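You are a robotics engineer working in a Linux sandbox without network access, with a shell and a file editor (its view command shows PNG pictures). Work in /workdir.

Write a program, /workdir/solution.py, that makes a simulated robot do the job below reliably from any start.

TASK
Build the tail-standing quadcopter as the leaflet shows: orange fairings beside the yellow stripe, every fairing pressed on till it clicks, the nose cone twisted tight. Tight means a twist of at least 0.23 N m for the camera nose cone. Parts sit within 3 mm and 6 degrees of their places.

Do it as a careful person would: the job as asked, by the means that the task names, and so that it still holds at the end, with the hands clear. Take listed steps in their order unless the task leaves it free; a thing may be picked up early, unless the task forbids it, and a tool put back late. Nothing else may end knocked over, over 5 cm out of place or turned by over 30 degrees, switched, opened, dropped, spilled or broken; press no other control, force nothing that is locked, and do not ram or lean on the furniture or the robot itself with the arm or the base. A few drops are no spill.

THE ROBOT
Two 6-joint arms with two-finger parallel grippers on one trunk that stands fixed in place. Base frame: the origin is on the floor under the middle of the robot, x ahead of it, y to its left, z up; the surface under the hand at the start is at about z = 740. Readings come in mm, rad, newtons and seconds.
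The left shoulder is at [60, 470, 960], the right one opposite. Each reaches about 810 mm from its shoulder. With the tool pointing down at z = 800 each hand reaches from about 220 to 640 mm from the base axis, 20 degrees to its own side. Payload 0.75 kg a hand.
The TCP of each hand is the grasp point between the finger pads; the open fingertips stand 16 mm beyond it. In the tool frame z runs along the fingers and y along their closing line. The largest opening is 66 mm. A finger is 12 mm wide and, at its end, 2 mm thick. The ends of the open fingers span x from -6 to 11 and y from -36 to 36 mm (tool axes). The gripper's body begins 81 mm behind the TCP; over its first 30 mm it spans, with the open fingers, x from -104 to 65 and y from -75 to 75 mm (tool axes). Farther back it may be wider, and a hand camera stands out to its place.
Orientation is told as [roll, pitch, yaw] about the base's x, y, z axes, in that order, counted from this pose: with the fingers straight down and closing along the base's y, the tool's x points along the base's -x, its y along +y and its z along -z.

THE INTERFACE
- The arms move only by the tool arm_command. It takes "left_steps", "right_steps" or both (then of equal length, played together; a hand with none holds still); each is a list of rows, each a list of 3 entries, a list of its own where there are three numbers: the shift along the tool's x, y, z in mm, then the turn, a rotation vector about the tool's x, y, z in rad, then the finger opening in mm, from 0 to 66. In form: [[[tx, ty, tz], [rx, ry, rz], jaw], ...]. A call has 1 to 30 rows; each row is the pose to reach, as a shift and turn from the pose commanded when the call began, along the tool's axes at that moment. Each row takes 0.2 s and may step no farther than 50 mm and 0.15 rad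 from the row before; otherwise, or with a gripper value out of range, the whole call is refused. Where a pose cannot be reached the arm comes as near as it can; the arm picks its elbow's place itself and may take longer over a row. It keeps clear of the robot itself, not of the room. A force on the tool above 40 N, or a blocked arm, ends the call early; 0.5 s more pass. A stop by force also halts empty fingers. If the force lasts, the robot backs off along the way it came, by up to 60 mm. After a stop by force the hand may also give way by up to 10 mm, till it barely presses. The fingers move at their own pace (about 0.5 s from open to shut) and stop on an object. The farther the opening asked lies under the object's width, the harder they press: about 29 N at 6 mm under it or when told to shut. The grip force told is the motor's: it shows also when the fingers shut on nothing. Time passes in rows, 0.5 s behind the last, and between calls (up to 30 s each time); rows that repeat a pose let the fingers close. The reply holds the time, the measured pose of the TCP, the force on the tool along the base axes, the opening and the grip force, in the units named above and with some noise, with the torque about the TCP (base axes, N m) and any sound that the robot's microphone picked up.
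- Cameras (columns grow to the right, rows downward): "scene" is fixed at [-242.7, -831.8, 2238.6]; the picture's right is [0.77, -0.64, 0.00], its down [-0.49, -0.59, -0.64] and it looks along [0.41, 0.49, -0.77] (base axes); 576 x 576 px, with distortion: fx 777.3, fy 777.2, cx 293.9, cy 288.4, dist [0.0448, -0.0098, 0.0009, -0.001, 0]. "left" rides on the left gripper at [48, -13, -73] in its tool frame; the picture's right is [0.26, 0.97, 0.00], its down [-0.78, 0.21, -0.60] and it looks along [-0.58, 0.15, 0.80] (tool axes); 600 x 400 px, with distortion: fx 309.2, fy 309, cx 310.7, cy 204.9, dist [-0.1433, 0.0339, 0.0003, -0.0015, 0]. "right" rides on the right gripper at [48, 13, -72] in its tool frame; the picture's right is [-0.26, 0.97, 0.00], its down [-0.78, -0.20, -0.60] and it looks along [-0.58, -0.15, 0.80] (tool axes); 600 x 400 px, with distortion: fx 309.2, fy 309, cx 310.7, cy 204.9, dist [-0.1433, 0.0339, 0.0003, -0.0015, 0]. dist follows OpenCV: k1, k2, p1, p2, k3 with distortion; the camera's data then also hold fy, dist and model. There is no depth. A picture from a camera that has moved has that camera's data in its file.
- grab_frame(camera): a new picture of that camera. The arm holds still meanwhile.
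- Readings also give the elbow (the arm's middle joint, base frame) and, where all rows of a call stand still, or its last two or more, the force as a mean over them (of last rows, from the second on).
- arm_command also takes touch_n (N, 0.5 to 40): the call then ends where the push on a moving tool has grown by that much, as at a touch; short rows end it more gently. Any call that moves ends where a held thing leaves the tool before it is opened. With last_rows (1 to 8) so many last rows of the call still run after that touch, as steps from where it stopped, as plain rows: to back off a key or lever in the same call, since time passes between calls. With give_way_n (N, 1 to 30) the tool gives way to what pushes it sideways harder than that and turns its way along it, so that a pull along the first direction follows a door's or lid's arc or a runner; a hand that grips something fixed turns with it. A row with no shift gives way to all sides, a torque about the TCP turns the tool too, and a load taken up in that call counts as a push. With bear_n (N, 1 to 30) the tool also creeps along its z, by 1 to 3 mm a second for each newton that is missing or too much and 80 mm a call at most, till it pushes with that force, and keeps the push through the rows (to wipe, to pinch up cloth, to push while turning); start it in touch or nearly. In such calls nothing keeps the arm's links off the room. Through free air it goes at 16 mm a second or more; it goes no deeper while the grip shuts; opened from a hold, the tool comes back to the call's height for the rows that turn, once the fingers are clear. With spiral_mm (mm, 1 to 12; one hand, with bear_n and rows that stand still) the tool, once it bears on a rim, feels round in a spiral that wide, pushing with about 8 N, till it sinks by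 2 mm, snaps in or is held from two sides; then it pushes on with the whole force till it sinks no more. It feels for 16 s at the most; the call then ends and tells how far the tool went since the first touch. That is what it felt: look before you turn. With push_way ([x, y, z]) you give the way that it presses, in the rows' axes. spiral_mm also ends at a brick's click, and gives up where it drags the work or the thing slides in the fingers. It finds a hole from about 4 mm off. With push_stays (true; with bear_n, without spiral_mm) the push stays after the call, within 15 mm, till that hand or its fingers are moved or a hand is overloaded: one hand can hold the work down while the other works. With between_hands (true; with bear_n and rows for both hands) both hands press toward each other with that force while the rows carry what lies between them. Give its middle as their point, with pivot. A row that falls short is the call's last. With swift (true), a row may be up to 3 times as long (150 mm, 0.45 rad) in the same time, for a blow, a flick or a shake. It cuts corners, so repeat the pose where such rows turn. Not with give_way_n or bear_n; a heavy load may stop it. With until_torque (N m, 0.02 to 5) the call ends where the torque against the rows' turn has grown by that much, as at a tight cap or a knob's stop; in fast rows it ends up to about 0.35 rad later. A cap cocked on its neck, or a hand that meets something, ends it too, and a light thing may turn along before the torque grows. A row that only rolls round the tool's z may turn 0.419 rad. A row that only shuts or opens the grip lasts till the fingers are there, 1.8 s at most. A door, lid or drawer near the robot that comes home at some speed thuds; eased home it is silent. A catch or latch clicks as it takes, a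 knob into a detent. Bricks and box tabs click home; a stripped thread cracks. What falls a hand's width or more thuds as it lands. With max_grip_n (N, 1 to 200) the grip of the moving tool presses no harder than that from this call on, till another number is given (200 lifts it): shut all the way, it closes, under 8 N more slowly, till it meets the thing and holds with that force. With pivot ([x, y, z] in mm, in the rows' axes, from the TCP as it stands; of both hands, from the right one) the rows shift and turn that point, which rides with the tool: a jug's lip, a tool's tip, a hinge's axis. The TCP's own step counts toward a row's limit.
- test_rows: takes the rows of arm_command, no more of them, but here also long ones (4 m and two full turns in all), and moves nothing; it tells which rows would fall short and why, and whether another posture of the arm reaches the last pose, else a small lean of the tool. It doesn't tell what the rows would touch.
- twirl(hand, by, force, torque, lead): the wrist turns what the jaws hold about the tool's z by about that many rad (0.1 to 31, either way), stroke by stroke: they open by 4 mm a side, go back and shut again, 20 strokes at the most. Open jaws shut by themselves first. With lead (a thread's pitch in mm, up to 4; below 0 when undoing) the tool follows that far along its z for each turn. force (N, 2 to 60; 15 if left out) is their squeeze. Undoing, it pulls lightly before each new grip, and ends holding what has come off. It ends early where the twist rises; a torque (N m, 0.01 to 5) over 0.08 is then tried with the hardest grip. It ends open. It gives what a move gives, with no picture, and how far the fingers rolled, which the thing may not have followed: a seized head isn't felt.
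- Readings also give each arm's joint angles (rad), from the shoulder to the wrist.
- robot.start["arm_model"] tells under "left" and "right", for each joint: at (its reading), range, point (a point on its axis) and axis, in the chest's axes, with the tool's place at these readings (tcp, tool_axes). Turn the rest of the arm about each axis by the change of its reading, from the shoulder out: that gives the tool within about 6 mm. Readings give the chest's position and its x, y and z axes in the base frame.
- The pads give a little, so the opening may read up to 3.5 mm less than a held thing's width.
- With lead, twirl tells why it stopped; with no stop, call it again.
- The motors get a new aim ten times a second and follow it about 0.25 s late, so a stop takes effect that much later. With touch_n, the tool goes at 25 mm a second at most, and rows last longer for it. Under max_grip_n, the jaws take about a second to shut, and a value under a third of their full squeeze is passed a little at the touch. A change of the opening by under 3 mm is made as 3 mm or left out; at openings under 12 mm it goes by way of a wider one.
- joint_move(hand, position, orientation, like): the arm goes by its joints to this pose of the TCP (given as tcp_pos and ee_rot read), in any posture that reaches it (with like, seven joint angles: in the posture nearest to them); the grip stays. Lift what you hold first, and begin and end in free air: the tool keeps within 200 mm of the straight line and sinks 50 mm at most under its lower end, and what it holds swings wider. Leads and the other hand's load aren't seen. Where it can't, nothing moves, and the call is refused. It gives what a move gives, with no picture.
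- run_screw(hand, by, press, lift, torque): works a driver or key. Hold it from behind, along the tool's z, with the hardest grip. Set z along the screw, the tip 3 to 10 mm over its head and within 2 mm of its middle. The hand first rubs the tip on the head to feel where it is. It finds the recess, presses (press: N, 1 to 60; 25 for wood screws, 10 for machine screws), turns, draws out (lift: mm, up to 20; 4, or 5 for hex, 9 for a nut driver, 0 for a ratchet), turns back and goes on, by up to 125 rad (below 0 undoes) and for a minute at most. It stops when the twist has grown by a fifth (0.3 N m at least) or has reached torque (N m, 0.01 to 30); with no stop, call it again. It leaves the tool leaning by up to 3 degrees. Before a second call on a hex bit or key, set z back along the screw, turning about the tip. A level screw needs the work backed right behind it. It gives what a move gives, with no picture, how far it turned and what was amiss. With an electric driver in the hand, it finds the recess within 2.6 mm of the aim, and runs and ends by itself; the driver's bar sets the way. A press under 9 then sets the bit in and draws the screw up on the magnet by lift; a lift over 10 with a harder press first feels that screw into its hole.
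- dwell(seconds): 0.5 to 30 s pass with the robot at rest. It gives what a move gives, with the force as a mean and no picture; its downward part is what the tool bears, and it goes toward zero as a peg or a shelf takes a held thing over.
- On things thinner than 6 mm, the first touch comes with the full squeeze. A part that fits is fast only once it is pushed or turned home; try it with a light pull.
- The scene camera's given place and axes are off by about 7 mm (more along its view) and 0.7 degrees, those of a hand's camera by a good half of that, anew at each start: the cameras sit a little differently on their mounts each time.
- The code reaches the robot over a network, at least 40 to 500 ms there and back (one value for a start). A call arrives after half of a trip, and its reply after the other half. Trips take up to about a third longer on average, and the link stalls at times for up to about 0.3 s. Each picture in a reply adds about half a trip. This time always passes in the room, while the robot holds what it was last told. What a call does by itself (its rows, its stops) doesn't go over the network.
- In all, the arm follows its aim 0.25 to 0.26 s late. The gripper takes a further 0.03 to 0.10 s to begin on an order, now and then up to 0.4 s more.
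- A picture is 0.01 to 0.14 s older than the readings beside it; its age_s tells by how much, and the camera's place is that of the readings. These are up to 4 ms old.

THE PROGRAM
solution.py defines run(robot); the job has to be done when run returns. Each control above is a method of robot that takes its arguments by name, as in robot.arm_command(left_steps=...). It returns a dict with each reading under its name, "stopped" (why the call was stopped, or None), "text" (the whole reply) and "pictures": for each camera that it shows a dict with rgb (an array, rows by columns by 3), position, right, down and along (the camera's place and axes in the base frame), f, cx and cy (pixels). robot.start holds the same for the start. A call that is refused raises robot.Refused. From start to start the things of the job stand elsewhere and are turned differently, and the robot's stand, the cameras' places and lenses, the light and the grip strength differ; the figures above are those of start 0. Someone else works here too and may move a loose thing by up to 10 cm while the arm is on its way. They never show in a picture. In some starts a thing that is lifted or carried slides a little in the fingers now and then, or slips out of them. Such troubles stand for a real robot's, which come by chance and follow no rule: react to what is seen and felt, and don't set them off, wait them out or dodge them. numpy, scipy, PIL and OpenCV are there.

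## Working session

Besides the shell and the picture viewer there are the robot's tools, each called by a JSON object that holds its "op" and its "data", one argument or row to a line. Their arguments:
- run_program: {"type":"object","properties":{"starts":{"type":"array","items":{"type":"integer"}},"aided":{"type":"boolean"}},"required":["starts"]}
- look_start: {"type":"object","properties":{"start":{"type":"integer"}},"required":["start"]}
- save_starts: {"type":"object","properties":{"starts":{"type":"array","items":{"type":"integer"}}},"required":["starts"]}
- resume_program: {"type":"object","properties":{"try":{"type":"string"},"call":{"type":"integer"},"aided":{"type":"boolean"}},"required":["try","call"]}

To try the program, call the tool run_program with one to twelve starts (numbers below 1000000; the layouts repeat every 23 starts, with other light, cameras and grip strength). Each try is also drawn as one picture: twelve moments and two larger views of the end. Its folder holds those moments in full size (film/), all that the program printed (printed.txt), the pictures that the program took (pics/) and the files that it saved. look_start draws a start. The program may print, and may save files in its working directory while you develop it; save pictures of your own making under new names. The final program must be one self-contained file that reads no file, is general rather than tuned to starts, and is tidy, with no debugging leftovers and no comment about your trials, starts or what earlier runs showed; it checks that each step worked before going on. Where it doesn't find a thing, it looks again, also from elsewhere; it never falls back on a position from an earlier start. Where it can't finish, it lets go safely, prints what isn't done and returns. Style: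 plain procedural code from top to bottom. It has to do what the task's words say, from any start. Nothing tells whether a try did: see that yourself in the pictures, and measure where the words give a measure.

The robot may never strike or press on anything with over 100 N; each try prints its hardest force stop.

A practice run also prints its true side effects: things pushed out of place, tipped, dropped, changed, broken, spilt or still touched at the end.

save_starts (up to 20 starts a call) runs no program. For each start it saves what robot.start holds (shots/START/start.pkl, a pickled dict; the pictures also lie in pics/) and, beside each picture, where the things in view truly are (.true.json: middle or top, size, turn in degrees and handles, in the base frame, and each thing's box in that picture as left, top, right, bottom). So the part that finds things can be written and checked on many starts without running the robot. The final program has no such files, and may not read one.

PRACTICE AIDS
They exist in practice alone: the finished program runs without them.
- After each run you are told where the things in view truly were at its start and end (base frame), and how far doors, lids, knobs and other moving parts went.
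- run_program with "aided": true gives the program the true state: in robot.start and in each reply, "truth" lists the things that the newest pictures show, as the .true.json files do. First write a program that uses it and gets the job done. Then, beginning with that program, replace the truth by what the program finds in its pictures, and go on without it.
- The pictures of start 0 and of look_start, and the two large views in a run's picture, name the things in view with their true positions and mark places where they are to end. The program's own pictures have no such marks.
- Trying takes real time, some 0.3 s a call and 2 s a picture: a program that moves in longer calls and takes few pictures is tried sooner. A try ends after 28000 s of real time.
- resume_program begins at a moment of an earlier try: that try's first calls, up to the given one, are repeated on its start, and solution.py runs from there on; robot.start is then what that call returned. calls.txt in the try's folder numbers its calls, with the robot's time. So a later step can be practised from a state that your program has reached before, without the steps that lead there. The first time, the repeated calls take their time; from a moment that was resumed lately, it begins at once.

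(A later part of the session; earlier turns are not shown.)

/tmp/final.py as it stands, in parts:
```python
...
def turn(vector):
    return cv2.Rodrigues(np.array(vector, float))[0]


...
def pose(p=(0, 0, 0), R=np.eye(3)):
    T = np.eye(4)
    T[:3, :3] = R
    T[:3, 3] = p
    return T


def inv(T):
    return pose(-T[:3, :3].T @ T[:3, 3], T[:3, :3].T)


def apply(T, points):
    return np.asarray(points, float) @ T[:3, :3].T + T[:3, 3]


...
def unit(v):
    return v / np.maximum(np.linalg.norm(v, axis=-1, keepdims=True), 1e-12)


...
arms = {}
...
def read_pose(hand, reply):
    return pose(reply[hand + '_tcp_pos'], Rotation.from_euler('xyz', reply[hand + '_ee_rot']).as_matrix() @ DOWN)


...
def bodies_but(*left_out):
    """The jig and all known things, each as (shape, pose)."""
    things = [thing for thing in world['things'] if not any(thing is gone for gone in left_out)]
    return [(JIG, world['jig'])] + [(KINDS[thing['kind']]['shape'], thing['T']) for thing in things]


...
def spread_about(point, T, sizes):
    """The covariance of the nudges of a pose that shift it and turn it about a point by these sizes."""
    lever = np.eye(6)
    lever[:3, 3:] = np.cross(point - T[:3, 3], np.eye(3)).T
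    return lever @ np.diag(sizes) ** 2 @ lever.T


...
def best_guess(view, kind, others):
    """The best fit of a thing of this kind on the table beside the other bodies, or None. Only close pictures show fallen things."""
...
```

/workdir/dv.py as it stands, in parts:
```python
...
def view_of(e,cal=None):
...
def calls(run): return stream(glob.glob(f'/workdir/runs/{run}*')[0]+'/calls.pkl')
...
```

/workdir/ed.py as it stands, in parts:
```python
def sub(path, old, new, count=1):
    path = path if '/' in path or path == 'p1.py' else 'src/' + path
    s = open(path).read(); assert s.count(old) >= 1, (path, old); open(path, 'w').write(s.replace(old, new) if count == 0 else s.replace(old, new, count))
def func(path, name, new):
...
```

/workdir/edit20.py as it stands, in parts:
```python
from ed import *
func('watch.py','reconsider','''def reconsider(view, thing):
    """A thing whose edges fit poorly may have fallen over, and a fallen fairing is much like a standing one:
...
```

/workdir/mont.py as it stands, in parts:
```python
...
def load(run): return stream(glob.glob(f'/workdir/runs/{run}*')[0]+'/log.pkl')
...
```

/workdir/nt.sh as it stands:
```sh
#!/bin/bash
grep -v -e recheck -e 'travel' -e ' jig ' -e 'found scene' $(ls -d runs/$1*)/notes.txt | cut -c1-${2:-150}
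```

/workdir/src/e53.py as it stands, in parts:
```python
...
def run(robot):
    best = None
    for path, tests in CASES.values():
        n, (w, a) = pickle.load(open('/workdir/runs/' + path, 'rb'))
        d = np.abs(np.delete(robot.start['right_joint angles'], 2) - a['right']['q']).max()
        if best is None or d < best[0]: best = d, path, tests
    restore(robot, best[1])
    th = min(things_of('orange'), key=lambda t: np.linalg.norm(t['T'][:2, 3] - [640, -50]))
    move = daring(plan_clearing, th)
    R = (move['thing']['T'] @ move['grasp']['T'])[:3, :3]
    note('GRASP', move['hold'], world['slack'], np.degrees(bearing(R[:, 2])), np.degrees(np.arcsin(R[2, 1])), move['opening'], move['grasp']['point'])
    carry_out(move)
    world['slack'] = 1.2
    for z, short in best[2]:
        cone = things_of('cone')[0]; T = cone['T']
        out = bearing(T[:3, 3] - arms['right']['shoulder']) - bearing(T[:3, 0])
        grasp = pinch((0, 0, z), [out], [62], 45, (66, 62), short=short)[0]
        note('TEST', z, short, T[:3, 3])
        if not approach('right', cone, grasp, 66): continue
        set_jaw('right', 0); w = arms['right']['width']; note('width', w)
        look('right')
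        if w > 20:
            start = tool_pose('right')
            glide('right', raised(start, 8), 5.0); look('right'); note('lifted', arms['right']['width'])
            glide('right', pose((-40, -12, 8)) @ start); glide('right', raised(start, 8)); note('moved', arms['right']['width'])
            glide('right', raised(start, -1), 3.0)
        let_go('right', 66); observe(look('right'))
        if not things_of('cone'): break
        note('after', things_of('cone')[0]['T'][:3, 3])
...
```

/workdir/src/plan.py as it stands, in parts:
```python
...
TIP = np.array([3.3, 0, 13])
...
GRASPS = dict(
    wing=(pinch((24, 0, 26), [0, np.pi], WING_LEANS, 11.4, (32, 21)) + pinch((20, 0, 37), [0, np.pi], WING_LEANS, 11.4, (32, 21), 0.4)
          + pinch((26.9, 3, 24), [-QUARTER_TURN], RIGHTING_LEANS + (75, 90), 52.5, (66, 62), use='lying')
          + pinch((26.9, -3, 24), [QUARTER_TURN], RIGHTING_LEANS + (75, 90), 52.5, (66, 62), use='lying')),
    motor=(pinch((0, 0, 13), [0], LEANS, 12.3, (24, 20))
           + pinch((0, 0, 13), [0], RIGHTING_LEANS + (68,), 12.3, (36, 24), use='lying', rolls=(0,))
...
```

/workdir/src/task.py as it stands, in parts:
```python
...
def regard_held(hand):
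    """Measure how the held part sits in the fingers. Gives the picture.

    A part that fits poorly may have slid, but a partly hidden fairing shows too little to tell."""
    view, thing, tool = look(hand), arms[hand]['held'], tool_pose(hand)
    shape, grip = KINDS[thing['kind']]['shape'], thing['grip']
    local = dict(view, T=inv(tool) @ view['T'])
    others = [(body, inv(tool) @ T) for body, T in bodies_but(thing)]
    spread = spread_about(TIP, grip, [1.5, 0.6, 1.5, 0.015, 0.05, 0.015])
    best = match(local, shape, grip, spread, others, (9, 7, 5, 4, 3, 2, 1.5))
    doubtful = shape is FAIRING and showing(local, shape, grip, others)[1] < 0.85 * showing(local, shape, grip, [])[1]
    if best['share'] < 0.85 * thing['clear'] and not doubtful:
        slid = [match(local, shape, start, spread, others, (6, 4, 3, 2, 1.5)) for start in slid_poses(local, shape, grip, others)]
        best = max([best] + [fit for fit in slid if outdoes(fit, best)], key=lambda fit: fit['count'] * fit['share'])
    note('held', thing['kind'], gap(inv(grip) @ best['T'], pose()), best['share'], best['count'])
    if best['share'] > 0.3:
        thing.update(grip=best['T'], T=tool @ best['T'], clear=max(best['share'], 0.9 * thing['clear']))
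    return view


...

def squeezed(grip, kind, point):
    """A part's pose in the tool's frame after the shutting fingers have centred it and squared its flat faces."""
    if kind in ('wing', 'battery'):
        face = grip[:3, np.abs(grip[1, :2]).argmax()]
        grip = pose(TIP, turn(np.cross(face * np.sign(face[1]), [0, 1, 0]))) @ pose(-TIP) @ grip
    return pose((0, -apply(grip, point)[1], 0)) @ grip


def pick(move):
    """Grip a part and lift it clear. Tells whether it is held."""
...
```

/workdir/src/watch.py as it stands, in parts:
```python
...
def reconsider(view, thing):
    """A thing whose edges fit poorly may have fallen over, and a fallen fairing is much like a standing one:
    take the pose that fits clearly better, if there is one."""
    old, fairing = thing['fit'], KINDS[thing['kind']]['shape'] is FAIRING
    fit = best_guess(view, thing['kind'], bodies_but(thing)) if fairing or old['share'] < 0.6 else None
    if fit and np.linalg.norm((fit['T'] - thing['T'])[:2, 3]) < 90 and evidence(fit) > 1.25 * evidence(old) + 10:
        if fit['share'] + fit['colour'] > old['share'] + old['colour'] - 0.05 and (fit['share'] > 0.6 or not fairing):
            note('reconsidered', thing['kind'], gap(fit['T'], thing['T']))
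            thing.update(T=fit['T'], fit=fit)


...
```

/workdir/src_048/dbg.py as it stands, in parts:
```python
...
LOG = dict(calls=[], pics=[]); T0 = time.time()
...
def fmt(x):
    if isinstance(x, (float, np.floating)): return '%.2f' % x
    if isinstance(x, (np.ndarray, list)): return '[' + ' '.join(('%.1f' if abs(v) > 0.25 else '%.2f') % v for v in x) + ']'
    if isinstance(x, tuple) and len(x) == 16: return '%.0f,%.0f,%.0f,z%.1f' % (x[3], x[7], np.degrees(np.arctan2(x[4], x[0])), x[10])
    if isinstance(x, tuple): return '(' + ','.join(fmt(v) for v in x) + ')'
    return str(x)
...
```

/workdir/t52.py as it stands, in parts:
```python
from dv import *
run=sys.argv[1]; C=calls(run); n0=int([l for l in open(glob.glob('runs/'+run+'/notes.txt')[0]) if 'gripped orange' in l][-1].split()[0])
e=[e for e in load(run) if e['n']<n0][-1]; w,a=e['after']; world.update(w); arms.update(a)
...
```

View /workdir/v/a.png

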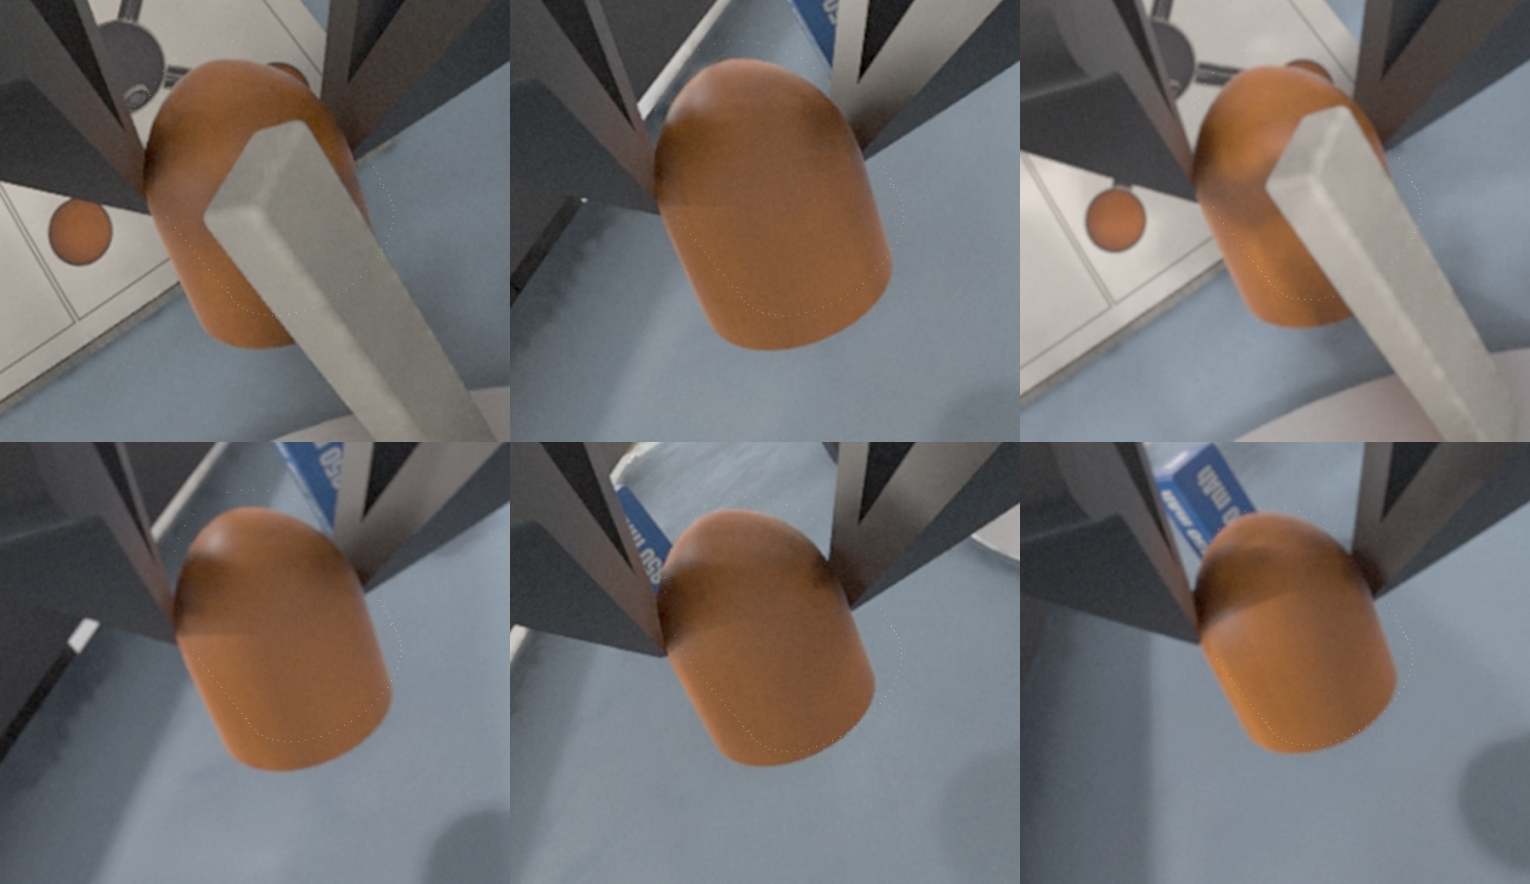

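```bash
cd /workdir; cat > t57.py <<'E'
from dv import *
rows=[]
for run in sorted(glob.glob('runs/048_*'))[:6]:
    r=run[5:]; C={c['n']:c for c in calls(r)}; L=load(r)
    for l in open(run+'/notes.txt'):
        if ' gripped ' in l:
            n=int(l.split()[0]); hand=l.split()[3]
            e=[e for e in L if e['n']==n+2]
            if not e or n-1 not in C: continue
            e=e[0]; h0=e['snap'][1][hand]['held']; h1=e['after'][1][hand]['held']
            if not h0: continue
            before,after=read_pose(hand,C[n-1]['r']),read_pose(hand,C[n]['r'])
            p=h0['grasp']['point']; a=apply(h0['grip'],p); pred=apply(inv(after)@before,a)-a
            rows.append((list(GRASPS).index(h0['kind']),*pred[[0,2]],*(apply(h1['grip'],p)-a)[[0,2]]))
R=np.array(rows)
for k,kind in enumerate(GRASPS):
    X=R[R[:,0]==k]; print(kind,len(X),'move',X[:,1:3].std(0),'before',np.median(np.abs(X[:,3:]),0),'after',np.median(np.abs(X[:,3:]-X[:,1:3]),0),X[:,3:].std(0),(X[:,3:]-X[:,1:3]).std(0))
E
python3 t57.py; grep -n "reconsider\|recheck orange" runs/054_start268/notes.txt
```

```text
wing 42 move [0.65 0.3 ] before [0.25 0.43] after [0.27 0.3 ] [0.52 0.54] [0.53 0.52]
motor 25 move [0.45 0.2 ] before [0.24 0.52] after [0.24 0.4 ] [0.36 0.52] [0.39 0.47]
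orange 13 move [0.98 0.51] before [0.19 0.81] after [0.55 0.81] [0.39 1.14] [1.05 0.99]
white 18 move [0.7  0.48] before [0.27 0.35] after [0.63 0.27] [0.44 0.48] [0.82 0.42]
battery 7 move [0.5 0.4] before [0.96 0.88] after [1.05 0.85] [0.89 0.92] [1.07 0.79]
cone 6 move [0.41 0.28] before [0.11 0.34] after [0.46 0.23] [0.19 0.31] [0.54 0.34]
4:93 recheck orange [-0.16 -2.4 1.3 0.00] 0.38 0.56 0.99 0.36
5:93 reconsidered orange [14.1 3.6 16.3 0.21 -1.6 0.21]
```

```bash
cd /workdir; python3 - <<'E'
from ed import *
func('task.py','squeezed','''def squeezed(grip, kind, point):
    """A part's pose in the tool's frame after the shutting fingers have centred it and squared it, a round one half way."""
    if kind in ('wing', 'battery'):
        face = grip[:3, np.abs(grip[1, :2]).argmax()]
    else:
        face = unit([0, 1, 0] - 0.5 * grip[1, 2] * grip[:3, 2])
    grip = pose(TIP, turn(np.cross(face * np.sign(face[1]), [0, 1, 0]))) @ pose(-TIP) @ grip
    return pose((0, -apply(grip, point)[1], 0)) @ grip
''')
sub('task.py',"""    spread = spread_about(TIP, grip, [1.5, 0.6, 1.5, 0.015, 0.05, 0.015])
""","""    skew = max(abs(grip[1, 2]) - 0.06, 0)
    spread = spread_about(TIP, grip, np.add([1.5, 0.6, 1.5, 0.015, 0.05, 0.015], skew * np.array([15, 8, 15, 0.6, 0.5, 0.6])))
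""")
sub('watch.py',"""    fit = best_guess(view, thing['kind'], bodies_but(thing)) if fairing or old['share'] < 0.6 else None
""","""    fit = best_guess(view, thing['kind'], bodies_but(thing)) if (old['shown'] > 0.6 if fairing else old['share'] < 0.6) else None
""")
E
cat > t58.py <<'E'
from dv import *
for run,ns in (('053_start245',(104,107)),('055_start291',(102,105)),('052_start245',(103,106,)),('052_start291',(103,106,)),('052_start268',(101,103)),('046_start222',(101,103))):
  grip=None
  for e in load(run):
    if e['n'] in ns:
        v=view_of(e); th=arms['right']['held']; look=lambda h:v
        if grip is None: grip=squeezed(th['grip'],'orange',th['grasp']['point']); clear=0.7
        th.update(grip=grip,clear=clear); regard_held('right'); grip=th['grip']; clear=th['clear']
        print(run,[fmt(x) for x in LOG['notes'][-1][1]],grip[:3,2])
E
python3 t58.py
```

```text
Traceback (most recent call last):
  File "/workdir/t58.py", line 8, in <module>
    th.update(grip=grip,clear=clear); regard_held('right'); grip=th['grip']; clear=th['clear']
                                      ~~~~~~~~~~~^^^^^^^^^
  File "task.py", line 27, in regard_held
    p=((u+0.5)*scale-0.5).round().astype(int); cv2.circle(im,(int(p[0]),int(p[1])),1 if scale>=3 else 0,colors[i%len(colors)],-1)
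                ^^^^^^^^^^
  File "calib.py", line 7, in look
    m=(np.percentile(ims,85,axis=0)<62).astype(np.uint8)
                 ^^^^^^^^^^^^^^
KeyError: 'robot'
```

```bash
cd /workdir; sed -i 's/look=lambda h:v/dv.look=lambda h:v/; 1a import dv' t58.py; python3 t58.py
```

```text
053_start245 ['held', 'orange', '[-3.5 2.5 -2.7 0.05 0.03 -0.01]', '0.76', '43.90'] [-0.63  0.15 -0.76]
053_start245 ['held', 'orange', '[-0.4 -0.13 -0.08 -0.01 0.01 -0.00]', '0.96', '70.75'] [-0.64  0.16 -0.75]
055_start291 ['held', 'orange', '[-2.9 1.6 -3.0 0.02 0.03 -0.01]', '0.82', '43.44'] [-0.62  0.18 -0.76]
055_start291 ['held', 'orange', '[-0.3 -0.07 -0.04 -0.02 0.00 -0.00]', '0.97', '72.44'] [-0.62  0.2  -0.76]
052_start245 ['held', 'orange', '[3.6 1.1 -1.1 0.00 -0.06 -0.01]', '0.84', '50.69'] [-0.57  0.22 -0.8 ]
052_start245 ['held', 'orange', '[-0.5 -0.01 -0.3 -0.01 0.04 0.00]', '0.95', '69.00'] [-0.6   0.22 -0.77]
052_start291 ['held', 'orange', '[0.7 -0.04 -0.8 -0.03 -0.01 -0.00]', '0.81', '38.00'] [-0.57  0.23 -0.79]
052_start291 ['held', 'orange', '[0.01 0.09 -0.5 -0.01 0.01 0.00]', '0.95', '69.00'] [-0.57  0.24 -0.78]
052_start268 ['held', 'orange', '[7.4 1.9 -0.9 0.01 -0.15 -0.02]', '0.76', '42.68'] [-0.47  0.17 -0.87]
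052_start268 ['held', 'orange', '[-0.21 -0.16 -0.4 -0.02 0.01 0.00]', '0.93', '64.00'] [-0.48  0.18 -0.86]
046_start222 ['held', 'orange', '[1.4 1.3 -1.0 0.02 -0.04 -0.00]', '0.90', '52.00'] [-0.56  0.18 -0.81]
046_start222 ['held', 'orange', '[-0.4 0.02 -0.19 -0.01 0.03 0.00]', '0.94', '68.00'] [-0.58  0.19 -0.79]
```

```bash
cd /workdir; sed -i 's/\[out\], \[62\]/[out + 0.42], [57]/' src/e53.py; ./mk.sh dbg.py e53.py
```

```text
(no output)
```

{"op": "resume_program", "data": {
  "try": "052_start245",
  "call": 94
}}

```text
start 245: the program ran to its end; ended at 276 s after 35 calls; force stops 0; side effects: none; picture: runs/056_start245/film.png
truly, at the start (base frame, mm): wing middle [435.0, 144.0, 772.0], turned 25.0 degrees; wing motor middle [336.0, -192.0, 771.0], turned 38.0 degrees; wing middle [479.0, 215.0, 772.0], turned 5.0 degrees; wing motor middle [369.0, -235.0, 771.0], turned 38.0 degrees; wing middle [434.0, 296.0, 772.0], turned -32.0 degrees; wing motor middle [401.0, -277.0, 771.0], turned 38.0 degrees; wing middle [463.0, 405.0, 772.0], turned -15.0 degrees; wing motor middle [434.0, -320.0, 771.0], turned 38.0 degrees; blue battery middle [638.0, -175.0, 777.0], turned -69.0 degrees; white fairing middle [654.0, -122.0, 761.0], turned 3.0 degrees; white fairing middle [639.0, -361.0, 761.0], turned 34.0 degrees; orange fairing middle [637.0, -53.0, 761.0], turned -34.0 degrees; orange fairing middle [573.0, -223.0, 761.0], turned 16.0 degrees; camera nose cone middle [688.0, -260.0, 778.0], turned -57.0 degrees; striped fuselage middle [525.0, 0.0, 812.0], turned -90.0 degrees; motor stand middle [385.0, -256.0, 759.0], turned -52.0 degrees
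truly, at the end (base frame, mm): wing middle [435.0, 144.0, 772.0], turned 25.0 degrees; wing middle [479.0, 215.0, 772.0], turned 5.0 degrees; wing motor middle [369.0, -235.0, 771.0], turned 38.0 degrees; wing middle [434.0, 296.0, 772.0], turned -32.0 degrees; wing motor middle [401.0, -277.0, 771.0], turned 38.0 degrees; wing middle [463.0, 405.0, 772.0], turned -15.0 degrees; wing motor middle [434.0, -320.0, 771.0], turned 38.0 degrees; blue battery middle [290.0, 56.0, 777.0], turned 30.0 degrees; white fairing middle [563.0, -422.0, 761.0], turned -57.0 degrees; white fairing middle [639.0, -361.0, 761.0], turned 34.0 degrees; orange fairing middle [290.0, -65.0, 761.0], turned 106.0 degrees; orange fairing middle [573.0, -223.0, 761.0], turned 16.0 degrees; camera nose cone middle [706.0, -244.0, 778.0], turned -58.0 degrees; motor stand middle [385.0, -256.0, 759.0], turned -52.0 degrees; striped fuselage middle [525.0, 0.0, 812.0], turned -90.0 degrees
real 78 {'arm_command': 56, 'grab_frame': 14}
MB 144 cpu 4
```

{"op": "resume_program", "data": {
  "try": "052_start268",
  "call": 91
}}

```text
start 268: the program ran to its end; ended at 298 s after 37 calls; force stops 0; side effects: none; picture: runs/057_start268/film.png
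truly, at the start (base frame, mm): wing middle [435.0, 144.0, 772.0], turned 25.0 degrees; wing motor middle [336.0, -192.0, 771.0], turned 38.0 degrees; wing middle [479.0, 215.0, 772.0], turned 5.0 degrees; wing motor middle [369.0, -235.0, 771.0], turned 38.0 degrees; wing middle [434.0, 296.0, 772.0], turned -32.0 degrees; wing motor middle [401.0, -277.0, 771.0], turned 38.0 degrees; wing middle [463.0, 405.0, 772.0], turned -15.0 degrees; wing motor middle [434.0, -320.0, 771.0], turned 38.0 degrees; blue battery middle [638.0, -175.0, 777.0], turned -69.0 degrees; white fairing middle [654.0, -122.0, 761.0], turned 3.0 degrees; white fairing middle [639.0, -361.0, 761.0], turned 34.0 degrees; orange fairing middle [637.0, -53.0, 761.0], turned -34.0 degrees; orange fairing middle [573.0, -223.0, 761.0], turned 16.0 degrees; camera nose cone middle [688.0, -260.0, 778.0], turned -57.0 degrees; striped fuselage middle [525.0, 0.0, 812.0], turned -90.0 degrees
truly, at the end (base frame, mm): wing middle [435.0, 144.0, 772.0], turned 25.0 degrees; wing motor middle [336.0, -192.0, 771.0], turned 38.0 degrees; wing middle [479.0, 215.0, 772.0], turned 5.0 degrees; wing motor middle [369.0, -235.0, 771.0], turned 38.0 degrees; wing middle [434.0, 296.0, 772.0], turned -32.0 degrees; wing motor middle [401.0, -277.0, 771.0], turned 38.0 degrees; wing middle [463.0, 405.0, 772.0], turned -15.0 degrees; wing motor middle [434.0, -320.0, 771.0], turned 38.0 degrees; blue battery middle [292.0, 56.0, 777.0], turned 29.0 degrees; white fairing middle [564.0, -481.0, 761.0], turned -65.0 degrees; white fairing middle [639.0, -361.0, 761.0], turned 34.0 degrees; orange fairing middle [291.0, -63.0, 761.0], turned 75.0 degrees; orange fairing middle [573.0, -223.0, 761.0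], turned 16.0 degrees; camera nose cone middle [704.0, -248.0, 778.0], turned -58.0 degrees; motor stand middle [385.0, -256.0, 759.0], turned -52.0 degrees; striped fuselage middle [525.0, 0.0, 812.0], turned -90.0 degrees
real 80 {'arm_command': 58, 'grab_frame': 14}
MB 141 cpu 4
```

{"op": "resume_program", "data": {
  "try": "052_start291",
  "call": 92
}}

```text
start 291: the program ran to its end; ended at 293 s after 27 calls; force stops 0; side effects: none; picture: runs/058_start291/film.png
truly, at the start (base frame, mm): wing middle [435.0, 144.0, 772.0], turned 25.0 degrees; wing motor middle [336.0, -192.0, 771.0], turned 38.0 degrees; wing middle [479.0, 215.0, 772.0], turned 5.0 degrees; wing motor middle [369.0, -235.0, 771.0], turned 38.0 degrees; wing middle [434.0, 296.0, 772.0], turned -32.0 degrees; wing motor middle [401.0, -277.0, 771.0], turned 38.0 degrees; wing middle [463.0, 405.0, 772.0], turned -15.0 degrees; wing motor middle [434.0, -320.0, 771.0], turned 38.0 degrees; blue battery middle [638.0, -175.0, 777.0], turned -69.0 degrees; white fairing middle [654.0, -122.0, 761.0], turned 3.0 degrees; orange fairing middle [637.0, -53.0, 761.0], turned -34.0 degrees; camera nose cone middle [688.0, -260.0, 778.0], turned -57.0 degrees; striped fuselage middle [525.0, 0.0, 812.0], turned -90.0 degrees; scrap tray middle [545.0, -980.0, 752.0], turned -90.0 degrees
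truly, at the end (base frame, mm): wing middle [435.0, 144.0, 772.0], turned 25.0 degrees; wing motor middle [336.0, -192.0, 771.0], turned 38.0 degrees; wing middle [479.0, 215.0, 772.0], turned 5.0 degrees; wing motor middle [369.0, -235.0, 771.0], turned 38.0 degrees; wing middle [434.0, 296.0, 772.0], turned -32.0 degrees; wing motor middle [401.0, -277.0, 771.0], turned 38.0 degrees; wing middle [463.0, 405.0, 772.0], turned -15.0 degrees; wing motor middle [434.0, -320.0, 771.0], turned 38.0 degrees; blue battery middle [291.0, 55.0, 777.0], turned 32.0 degrees; white fairing middle [565.0, -481.0, 761.0], turned -65.0 degrees; white fairing middle [639.0, -361.0, 761.0], turned 34.0 degrees; orange fairing middle [290.0, -62.0, 761.0], turned 96.0 degrees; orange fairing middle [573.0, -223.0, 761.0], turned 16.0 degrees; camera nose cone middle [659.0, -307.0, 778.0], turned -58.0 degrees; motor stand middle [385.0, -256.0, 759.0], turned -52.0 degrees; striped fuselage middle [525.0, 0.0, 812.0], turned -90.0 degrees
real 63 {'arm_command': 46, 'grab_frame': 10}
MB 146 cpu 4
```

```bash
cd /workdir; for r in 056_start245 057_start268 058_start291; do ./nt.sh $r 150 | grep -v hover; done
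```

```text
94 GRASP (right,25) 4.00 22.50 22.42 46 [0.00 0.00 23.0]
94 MOVE orange right (table,295,-60,0,z1.0) 11.28 43.00 [643.3 -49.3 738.7]
102 gripped orange right 34.80 27.90
104 held orange [0.23 2.0 -0.6 0.06 0.04 -0.00] 0.70 33.00
107 held orange [4.5 0.3 -3.1 -0.00 -0.05 -0.01] 0.97 70.00
114 TEST 48 13 [693.6 -257.2 739.7]
116 lens True 32.13 0.99
116 replan cone [0.8 0.7 -0.13 -0.00 0.00 0.5] 0.51
117 TEST 48 17 [694.4 -256.5 739.6]
119 lens True 32.04 0.99
121 lens True 34.28 0.99
124 width 0.00
129 after [712.4 -240.6 739.2]
91 GRASP (right,25) 4.00 22.52 22.43 46 [0.00 0.00 23.0]
91 MOVE orange right (table,295,-60,0,z1.0) 11.52 43.00 [643.1 -49.2 739.2]
100 gripped orange right 33.80 28.40
102 held orange [3.4 2.3 -4.6 0.04 -0.01 -0.01] 0.93 43.74
105 held orange [-0.00 -0.03 -0.4 -0.01 0.01 0.00] 0.92 66.00
112 TEST 55 13 [693.4 -257.4 740.4]
114 lens True 32.00 0.99
114 replan cone [0.22 0.5 -0.3 0.00 0.00 0.6] inf
115 TEST 43 19 [693.6 -256.9 740.1]
117 lens True 32.47 0.99
119 lens True 33.39 0.98
123 width 0.00
128 after [710.0 -245.0 740.1]
92 GRASP (right,25) 4.00 22.49 22.41 46 [0.00 0.00 23.0]
92 MOVE orange right (table,295,-60,0,z1.0) 11.53 43.00 [643.2 -48.9 739.5]
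99 gripped orange right 33.10 33.30
101 held orange [-2.1 1.6 -0.12 0.04 0.02 -0.00] 0.62 31.01
104 held orange [5.1 -0.08 -3.2 -0.03 -0.07 -0.01] 0.94 65.00
111 TEST 58 7 [693.7 -257.7 741.0]
113 lens True 32.56 0.99
113 replan cone [-0.3 1.3 -0.3 0.00 0.00 0.4] 0.39
114 TEST 55 17 [693.5 -256.4 740.7]
116 lens True 32.57 0.99
118 gone cone [694.0 -256.4 741.0] 0.95
118 found right cone [664.0 -305.0 741.8] [-0.00 0.00 1.0] 1.21 0.62
118 not sighted cone
```

```bash
cd /workdir && ls && cat fin.py && cat mk.sh && wc -l src/*.py
```

```text
__pycache__
c1.py
calib.py
conef.pkl
cones.pkl
cr.py
crop.py
dev.py
dv.py
ed.py
edit1.py
edit10.py
edit11.py
edit12.py
edit13.py
edit14.py
edit15.py
edit16.py
edit17.py
edit18.py
edit19.py
edit2.py
edit20.py
edit3.py
edit4.py
edit5.py
edit6.py
edit7.py
edit8.py
edit9.py
fin.py
final_049.py
fitdims.py
g1.py
g2.py
g3.py
g4.py
h1.py
jig.pkl
jig2.pkl
jl.py
jq.py
k1.pkl
k1.py
k1.txt
k2.py
k3.py
k4.py
k5.pkl
k5.py
k6.py
lint.py
m1.py
m2.py
m3.py
m4.py
m5.py
m6.py
m7.py
masks0.pkl
mc0.pkl
mc0.txt
mc1.pkl
mc1.txt
mem.py
memlog.txt
mk.sh
mont.py
nt.sh
ov.py
p1.py
p1a.txt
p1all.txt
p1b.txt
p2.py
p3.py
p4.py
p5.py
p6.py
p7.py
pics
pm.py
q1.py
q10.py
q11.py
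q12.py
q13.py
q14.py
q15.py
q16.py
q17.py
q18.py
q19.py
q2.py
q20.py
q21.py
q22.py
q23.py
q24.py
q25.py
q26.py
q27.py
q28.py
q29.py
q3.py
q30.py
q31.py
q32.py
q4.py
q5.py
q6.py
q7.py
q8.py
q9.py
r1.py
r2.py
r3.py
r4.py
r5.pkl
r5.py
runs
s1.py
s2.py
s3.py
s4.py
s5.py
shots
sl.py
solution.py
src
src_025
src_026
src_034
src_036
src_043
src_045
src_048
start0
t1.py
t2.py
t3.py
t30.py
t31.py
t4.py
t40.py
t41.py
t42.py
t43.py
t44.py
t45.py
t46.py
t47.py
t48.py
t49.py
t5.py
t50.py
t51.py
t52.py
t53.py
t54.py
t55.py
t56.py
t57.py
t58.py
t6.py
t7.py
t7b.py
t_ed.py
tr.py
v
v1.py
v2.py
v3.py
v4.py
v5.py
w1.py
w2.py
# builds the final solution.py: the source files without note()/stage() lines
import ast, sys
src = ''.join(open('/workdir/src/%s.py' % f).read() for f in 'head vision parts arm calib hand find plan watch task'.split())
lines = src.split('\n'); drop = set()
for node in ast.walk(ast.parse(src)):
    if isinstance(node, ast.Expr) and isinstance(node.value, ast.Call) and getattr(node.value.func, 'id', '') in ('note', 'stage'):
        drop |= set(range(node.lineno - 1, node.end_lineno))
out = '\n'.join(l for k, l in enumerate(lines) if k not in drop)
tree = ast.parse(out)
open(sys.argv[1] if len(sys.argv) > 1 else '/workdir/solution.py', 'w').write(out)
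for f in ast.walk(tree):
    if isinstance(f, ast.FunctionDef):
        st = {n.id for n in ast.walk(f) if isinstance(n, ast.Name) and isinstance(n.ctx, ast.Store)} | {a.arg for a in f.args.args}
        ld = {n.id for n in ast.walk(f) if isinstance(n, ast.Name) and isinstance(n.ctx, ast.Load)}
        if st - ld - {'_'}: print('unused in', f.name, st - ld - {'_'})
used = {n.id for n in ast.walk(tree) if isinstance(n, ast.Name) and isinstance(n.ctx, ast.Load)}
top = {n.name for n in tree.body if isinstance(n, ast.FunctionDef)} | {t.id for n in tree.body if isinstance(n, ast.Assign) for t in ast.walk(n) if isinstance(t, ast.Name) and isinstance(t.ctx, ast.Store)}
top |= {(a.asname or a.name) for n in tree.body if isinstance(n, (ast.Import, ast.ImportFrom)) for a in n.names}
print('unused top', top - used - {'run'})
print('lines', out.count('\n'), 'longest', max(map(len, out.split('\n'))), 'over 140:', sum(len(l) > 140 for l in out.split('\n')))
#!/bin/bash
cd /workdir/src; cat head.py vision.py parts.py arm.py calib.py hand.py find.py plan.py watch.py task.py "$@" > ../solution.py; python3 -m py_compile ../solution.py
   267 src/arm.py
    84 src/arm0.py
    97 src/calib.py
    74 src/dbg.py
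    13 src/e1.py
    21 src/e10.py
    30 src/e11.py
    28 src/e12.py
    29 src/e13.py
    27 src/e14.py
    21 src/e15.py
    43 src/e16.py
    18 src/e17.py
    20 src/e18.py
    25 src/e19.py
    40 src/e2.py
    39 src/e20.py
     5 src/e21.py
     9 src/e22.py
     8 src/e23.py
    36 src/e3.py
    18 src/e30.py
    39 src/e31.py
    36 src/e32.py
     9 src/e4.py
    36 src/e40.py
    38 src/e41.py
     8 src/e42.py
    21 src/e44.py
     6 src/e47.py
    12 src/e52.py
    32 src/e53.py
    54 src/e8.py
    52 src/e9.py
   264 src/find.py
    11 src/full.py
    73 src/hand.py
    14 src/head.py
   130 src/parts.py
   381 src/plan.py
   601 src/task.py
   365 src/vision.py
   381 src/watch.py
    37 src/x_base.py
    41 src/x_exp.py
    56 src/x_kin.py
  3649 total
```

```bash
cd /workdir && python3 fin.py && python3 -m py_compile solution.py && cp solution.py final_059.py && cat src/full.py && diff final_049.py solution.py; tail -30 solution.py
```

```text
unused top set()
lines 2541 longest 139 over 140: 0
class Late(Exception): pass
_play = play
def play(*a, **k):
    if world['reply']['clock'] > CAP: raise Late
    return _play(*a, **k)
CAP = 2600
_run = run
@guarded
def run(robot):
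    try: _run(Spy(robot))
    except Late: print('late', len(open_steps()))
1215c1215
< SLACKS = (0.0, 1.2, 2.4, 4.0)
---
> SLACKS = (0.0, 1.2, 2.4, 4.0, 5.5)
1232c1232
<                   + pinch((0, 0, 24), [0, np.pi / 48], range(33, 46, 3), 33.6, (46, 40), 3, 'makeshift', rolls=(-35, -25, 25, 35))
---
>                   + pinch((0, 0, 23), np.arange(3) * np.pi / 72, range(37, 50, 2), 33.6, (46, 41), 3, 'makeshift', -5, (-34, 34))
1650c1650
<     fit = best_guess(view, thing['kind'], bodies_but(thing)) if fairing or old['share'] < 0.6 else None
---
>     fit = best_guess(view, thing['kind'], bodies_but(thing)) if (old['shown'] > 0.6 if fairing else old['share'] < 0.6) else None
1985c1985,1987
<     """Measure how the held part sits in the fingers. Gives the picture."""
---
>     """Measure how the held part sits in the fingers. Gives the picture.
> 
>     A part that fits poorly may have slid, but a partly hidden fairing shows too little to tell."""
1990c1992,1993
<     spread = spread_about(TIP, grip, [1.5, 0.6, 1.5, 0.015, 0.05, 0.015])
---
>     skew = max(abs(grip[1, 2]) - 0.06, 0)
>     spread = spread_about(TIP, grip, np.add([1.5, 0.6, 1.5, 0.015, 0.05, 0.015], skew * np.array([15, 8, 15, 0.6, 0.5, 0.6])))
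1992c1995,1996
<     if best['share'] < 0.85 * thing['clear']:
---
>     doubtful = shape is FAIRING and showing(local, shape, grip, others)[1] < 0.85 * showing(local, shape, grip, [])[1]
>     if best['share'] < 0.85 * thing['clear'] and not doubtful:
2066c2070
<     """A part's pose in the tool's frame after the shutting fingers have centred it and squared its flat faces."""
---
>     """A part's pose in the tool's frame after the shutting fingers have centred it and squared it, a round one half way."""
2069c2073,2075
<         grip = pose(TIP, turn(np.cross(face * np.sign(face[1]), [0, 1, 0]))) @ pose(-TIP) @ grip
---
>     else:
>         face = unit([0, 1, 0] - 0.5 * grip[1, 2] * grip[:3, 2])
>     grip = pose(TIP, turn(np.cross(face * np.sign(face[1]), [0, 1, 0]))) @ pose(-TIP) @ grip

def fill_seats():
    """Do the leaflet's steps in their order. Tells whether every part is in its place."""
    for _ in range(70):
        if not (open_steps() and advance(*open_steps()[0])):
            break
    return not open_steps()


def build():
    """Fit all parts and tighten the nose cone. Gives a list of what isn't done."""
    make_room()
    for tries_left in (2, 1, 0):
        if not fill_seats():
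            break
        cone = thing_at('nose', 0)
        if tighten(cone):
            if not is_askew(cone):
                return []
            if not tries_left:
                return ["nose cone's lens over the stripe"]
            loosen(cone)
    return ['%s in %s %d' % (kind, *seat) for kind, seat in open_steps()] + ['nose cone twisted tight']


def run(robot):
    undone = build() if get_ready(robot) else ['the whole job, as the jig with the fuselage was not found']
    for hand in HANDS:
        park(hand)
    print('Not done: ' + '; '.join(undone) if undone else 'The quadcopter is built.')
```

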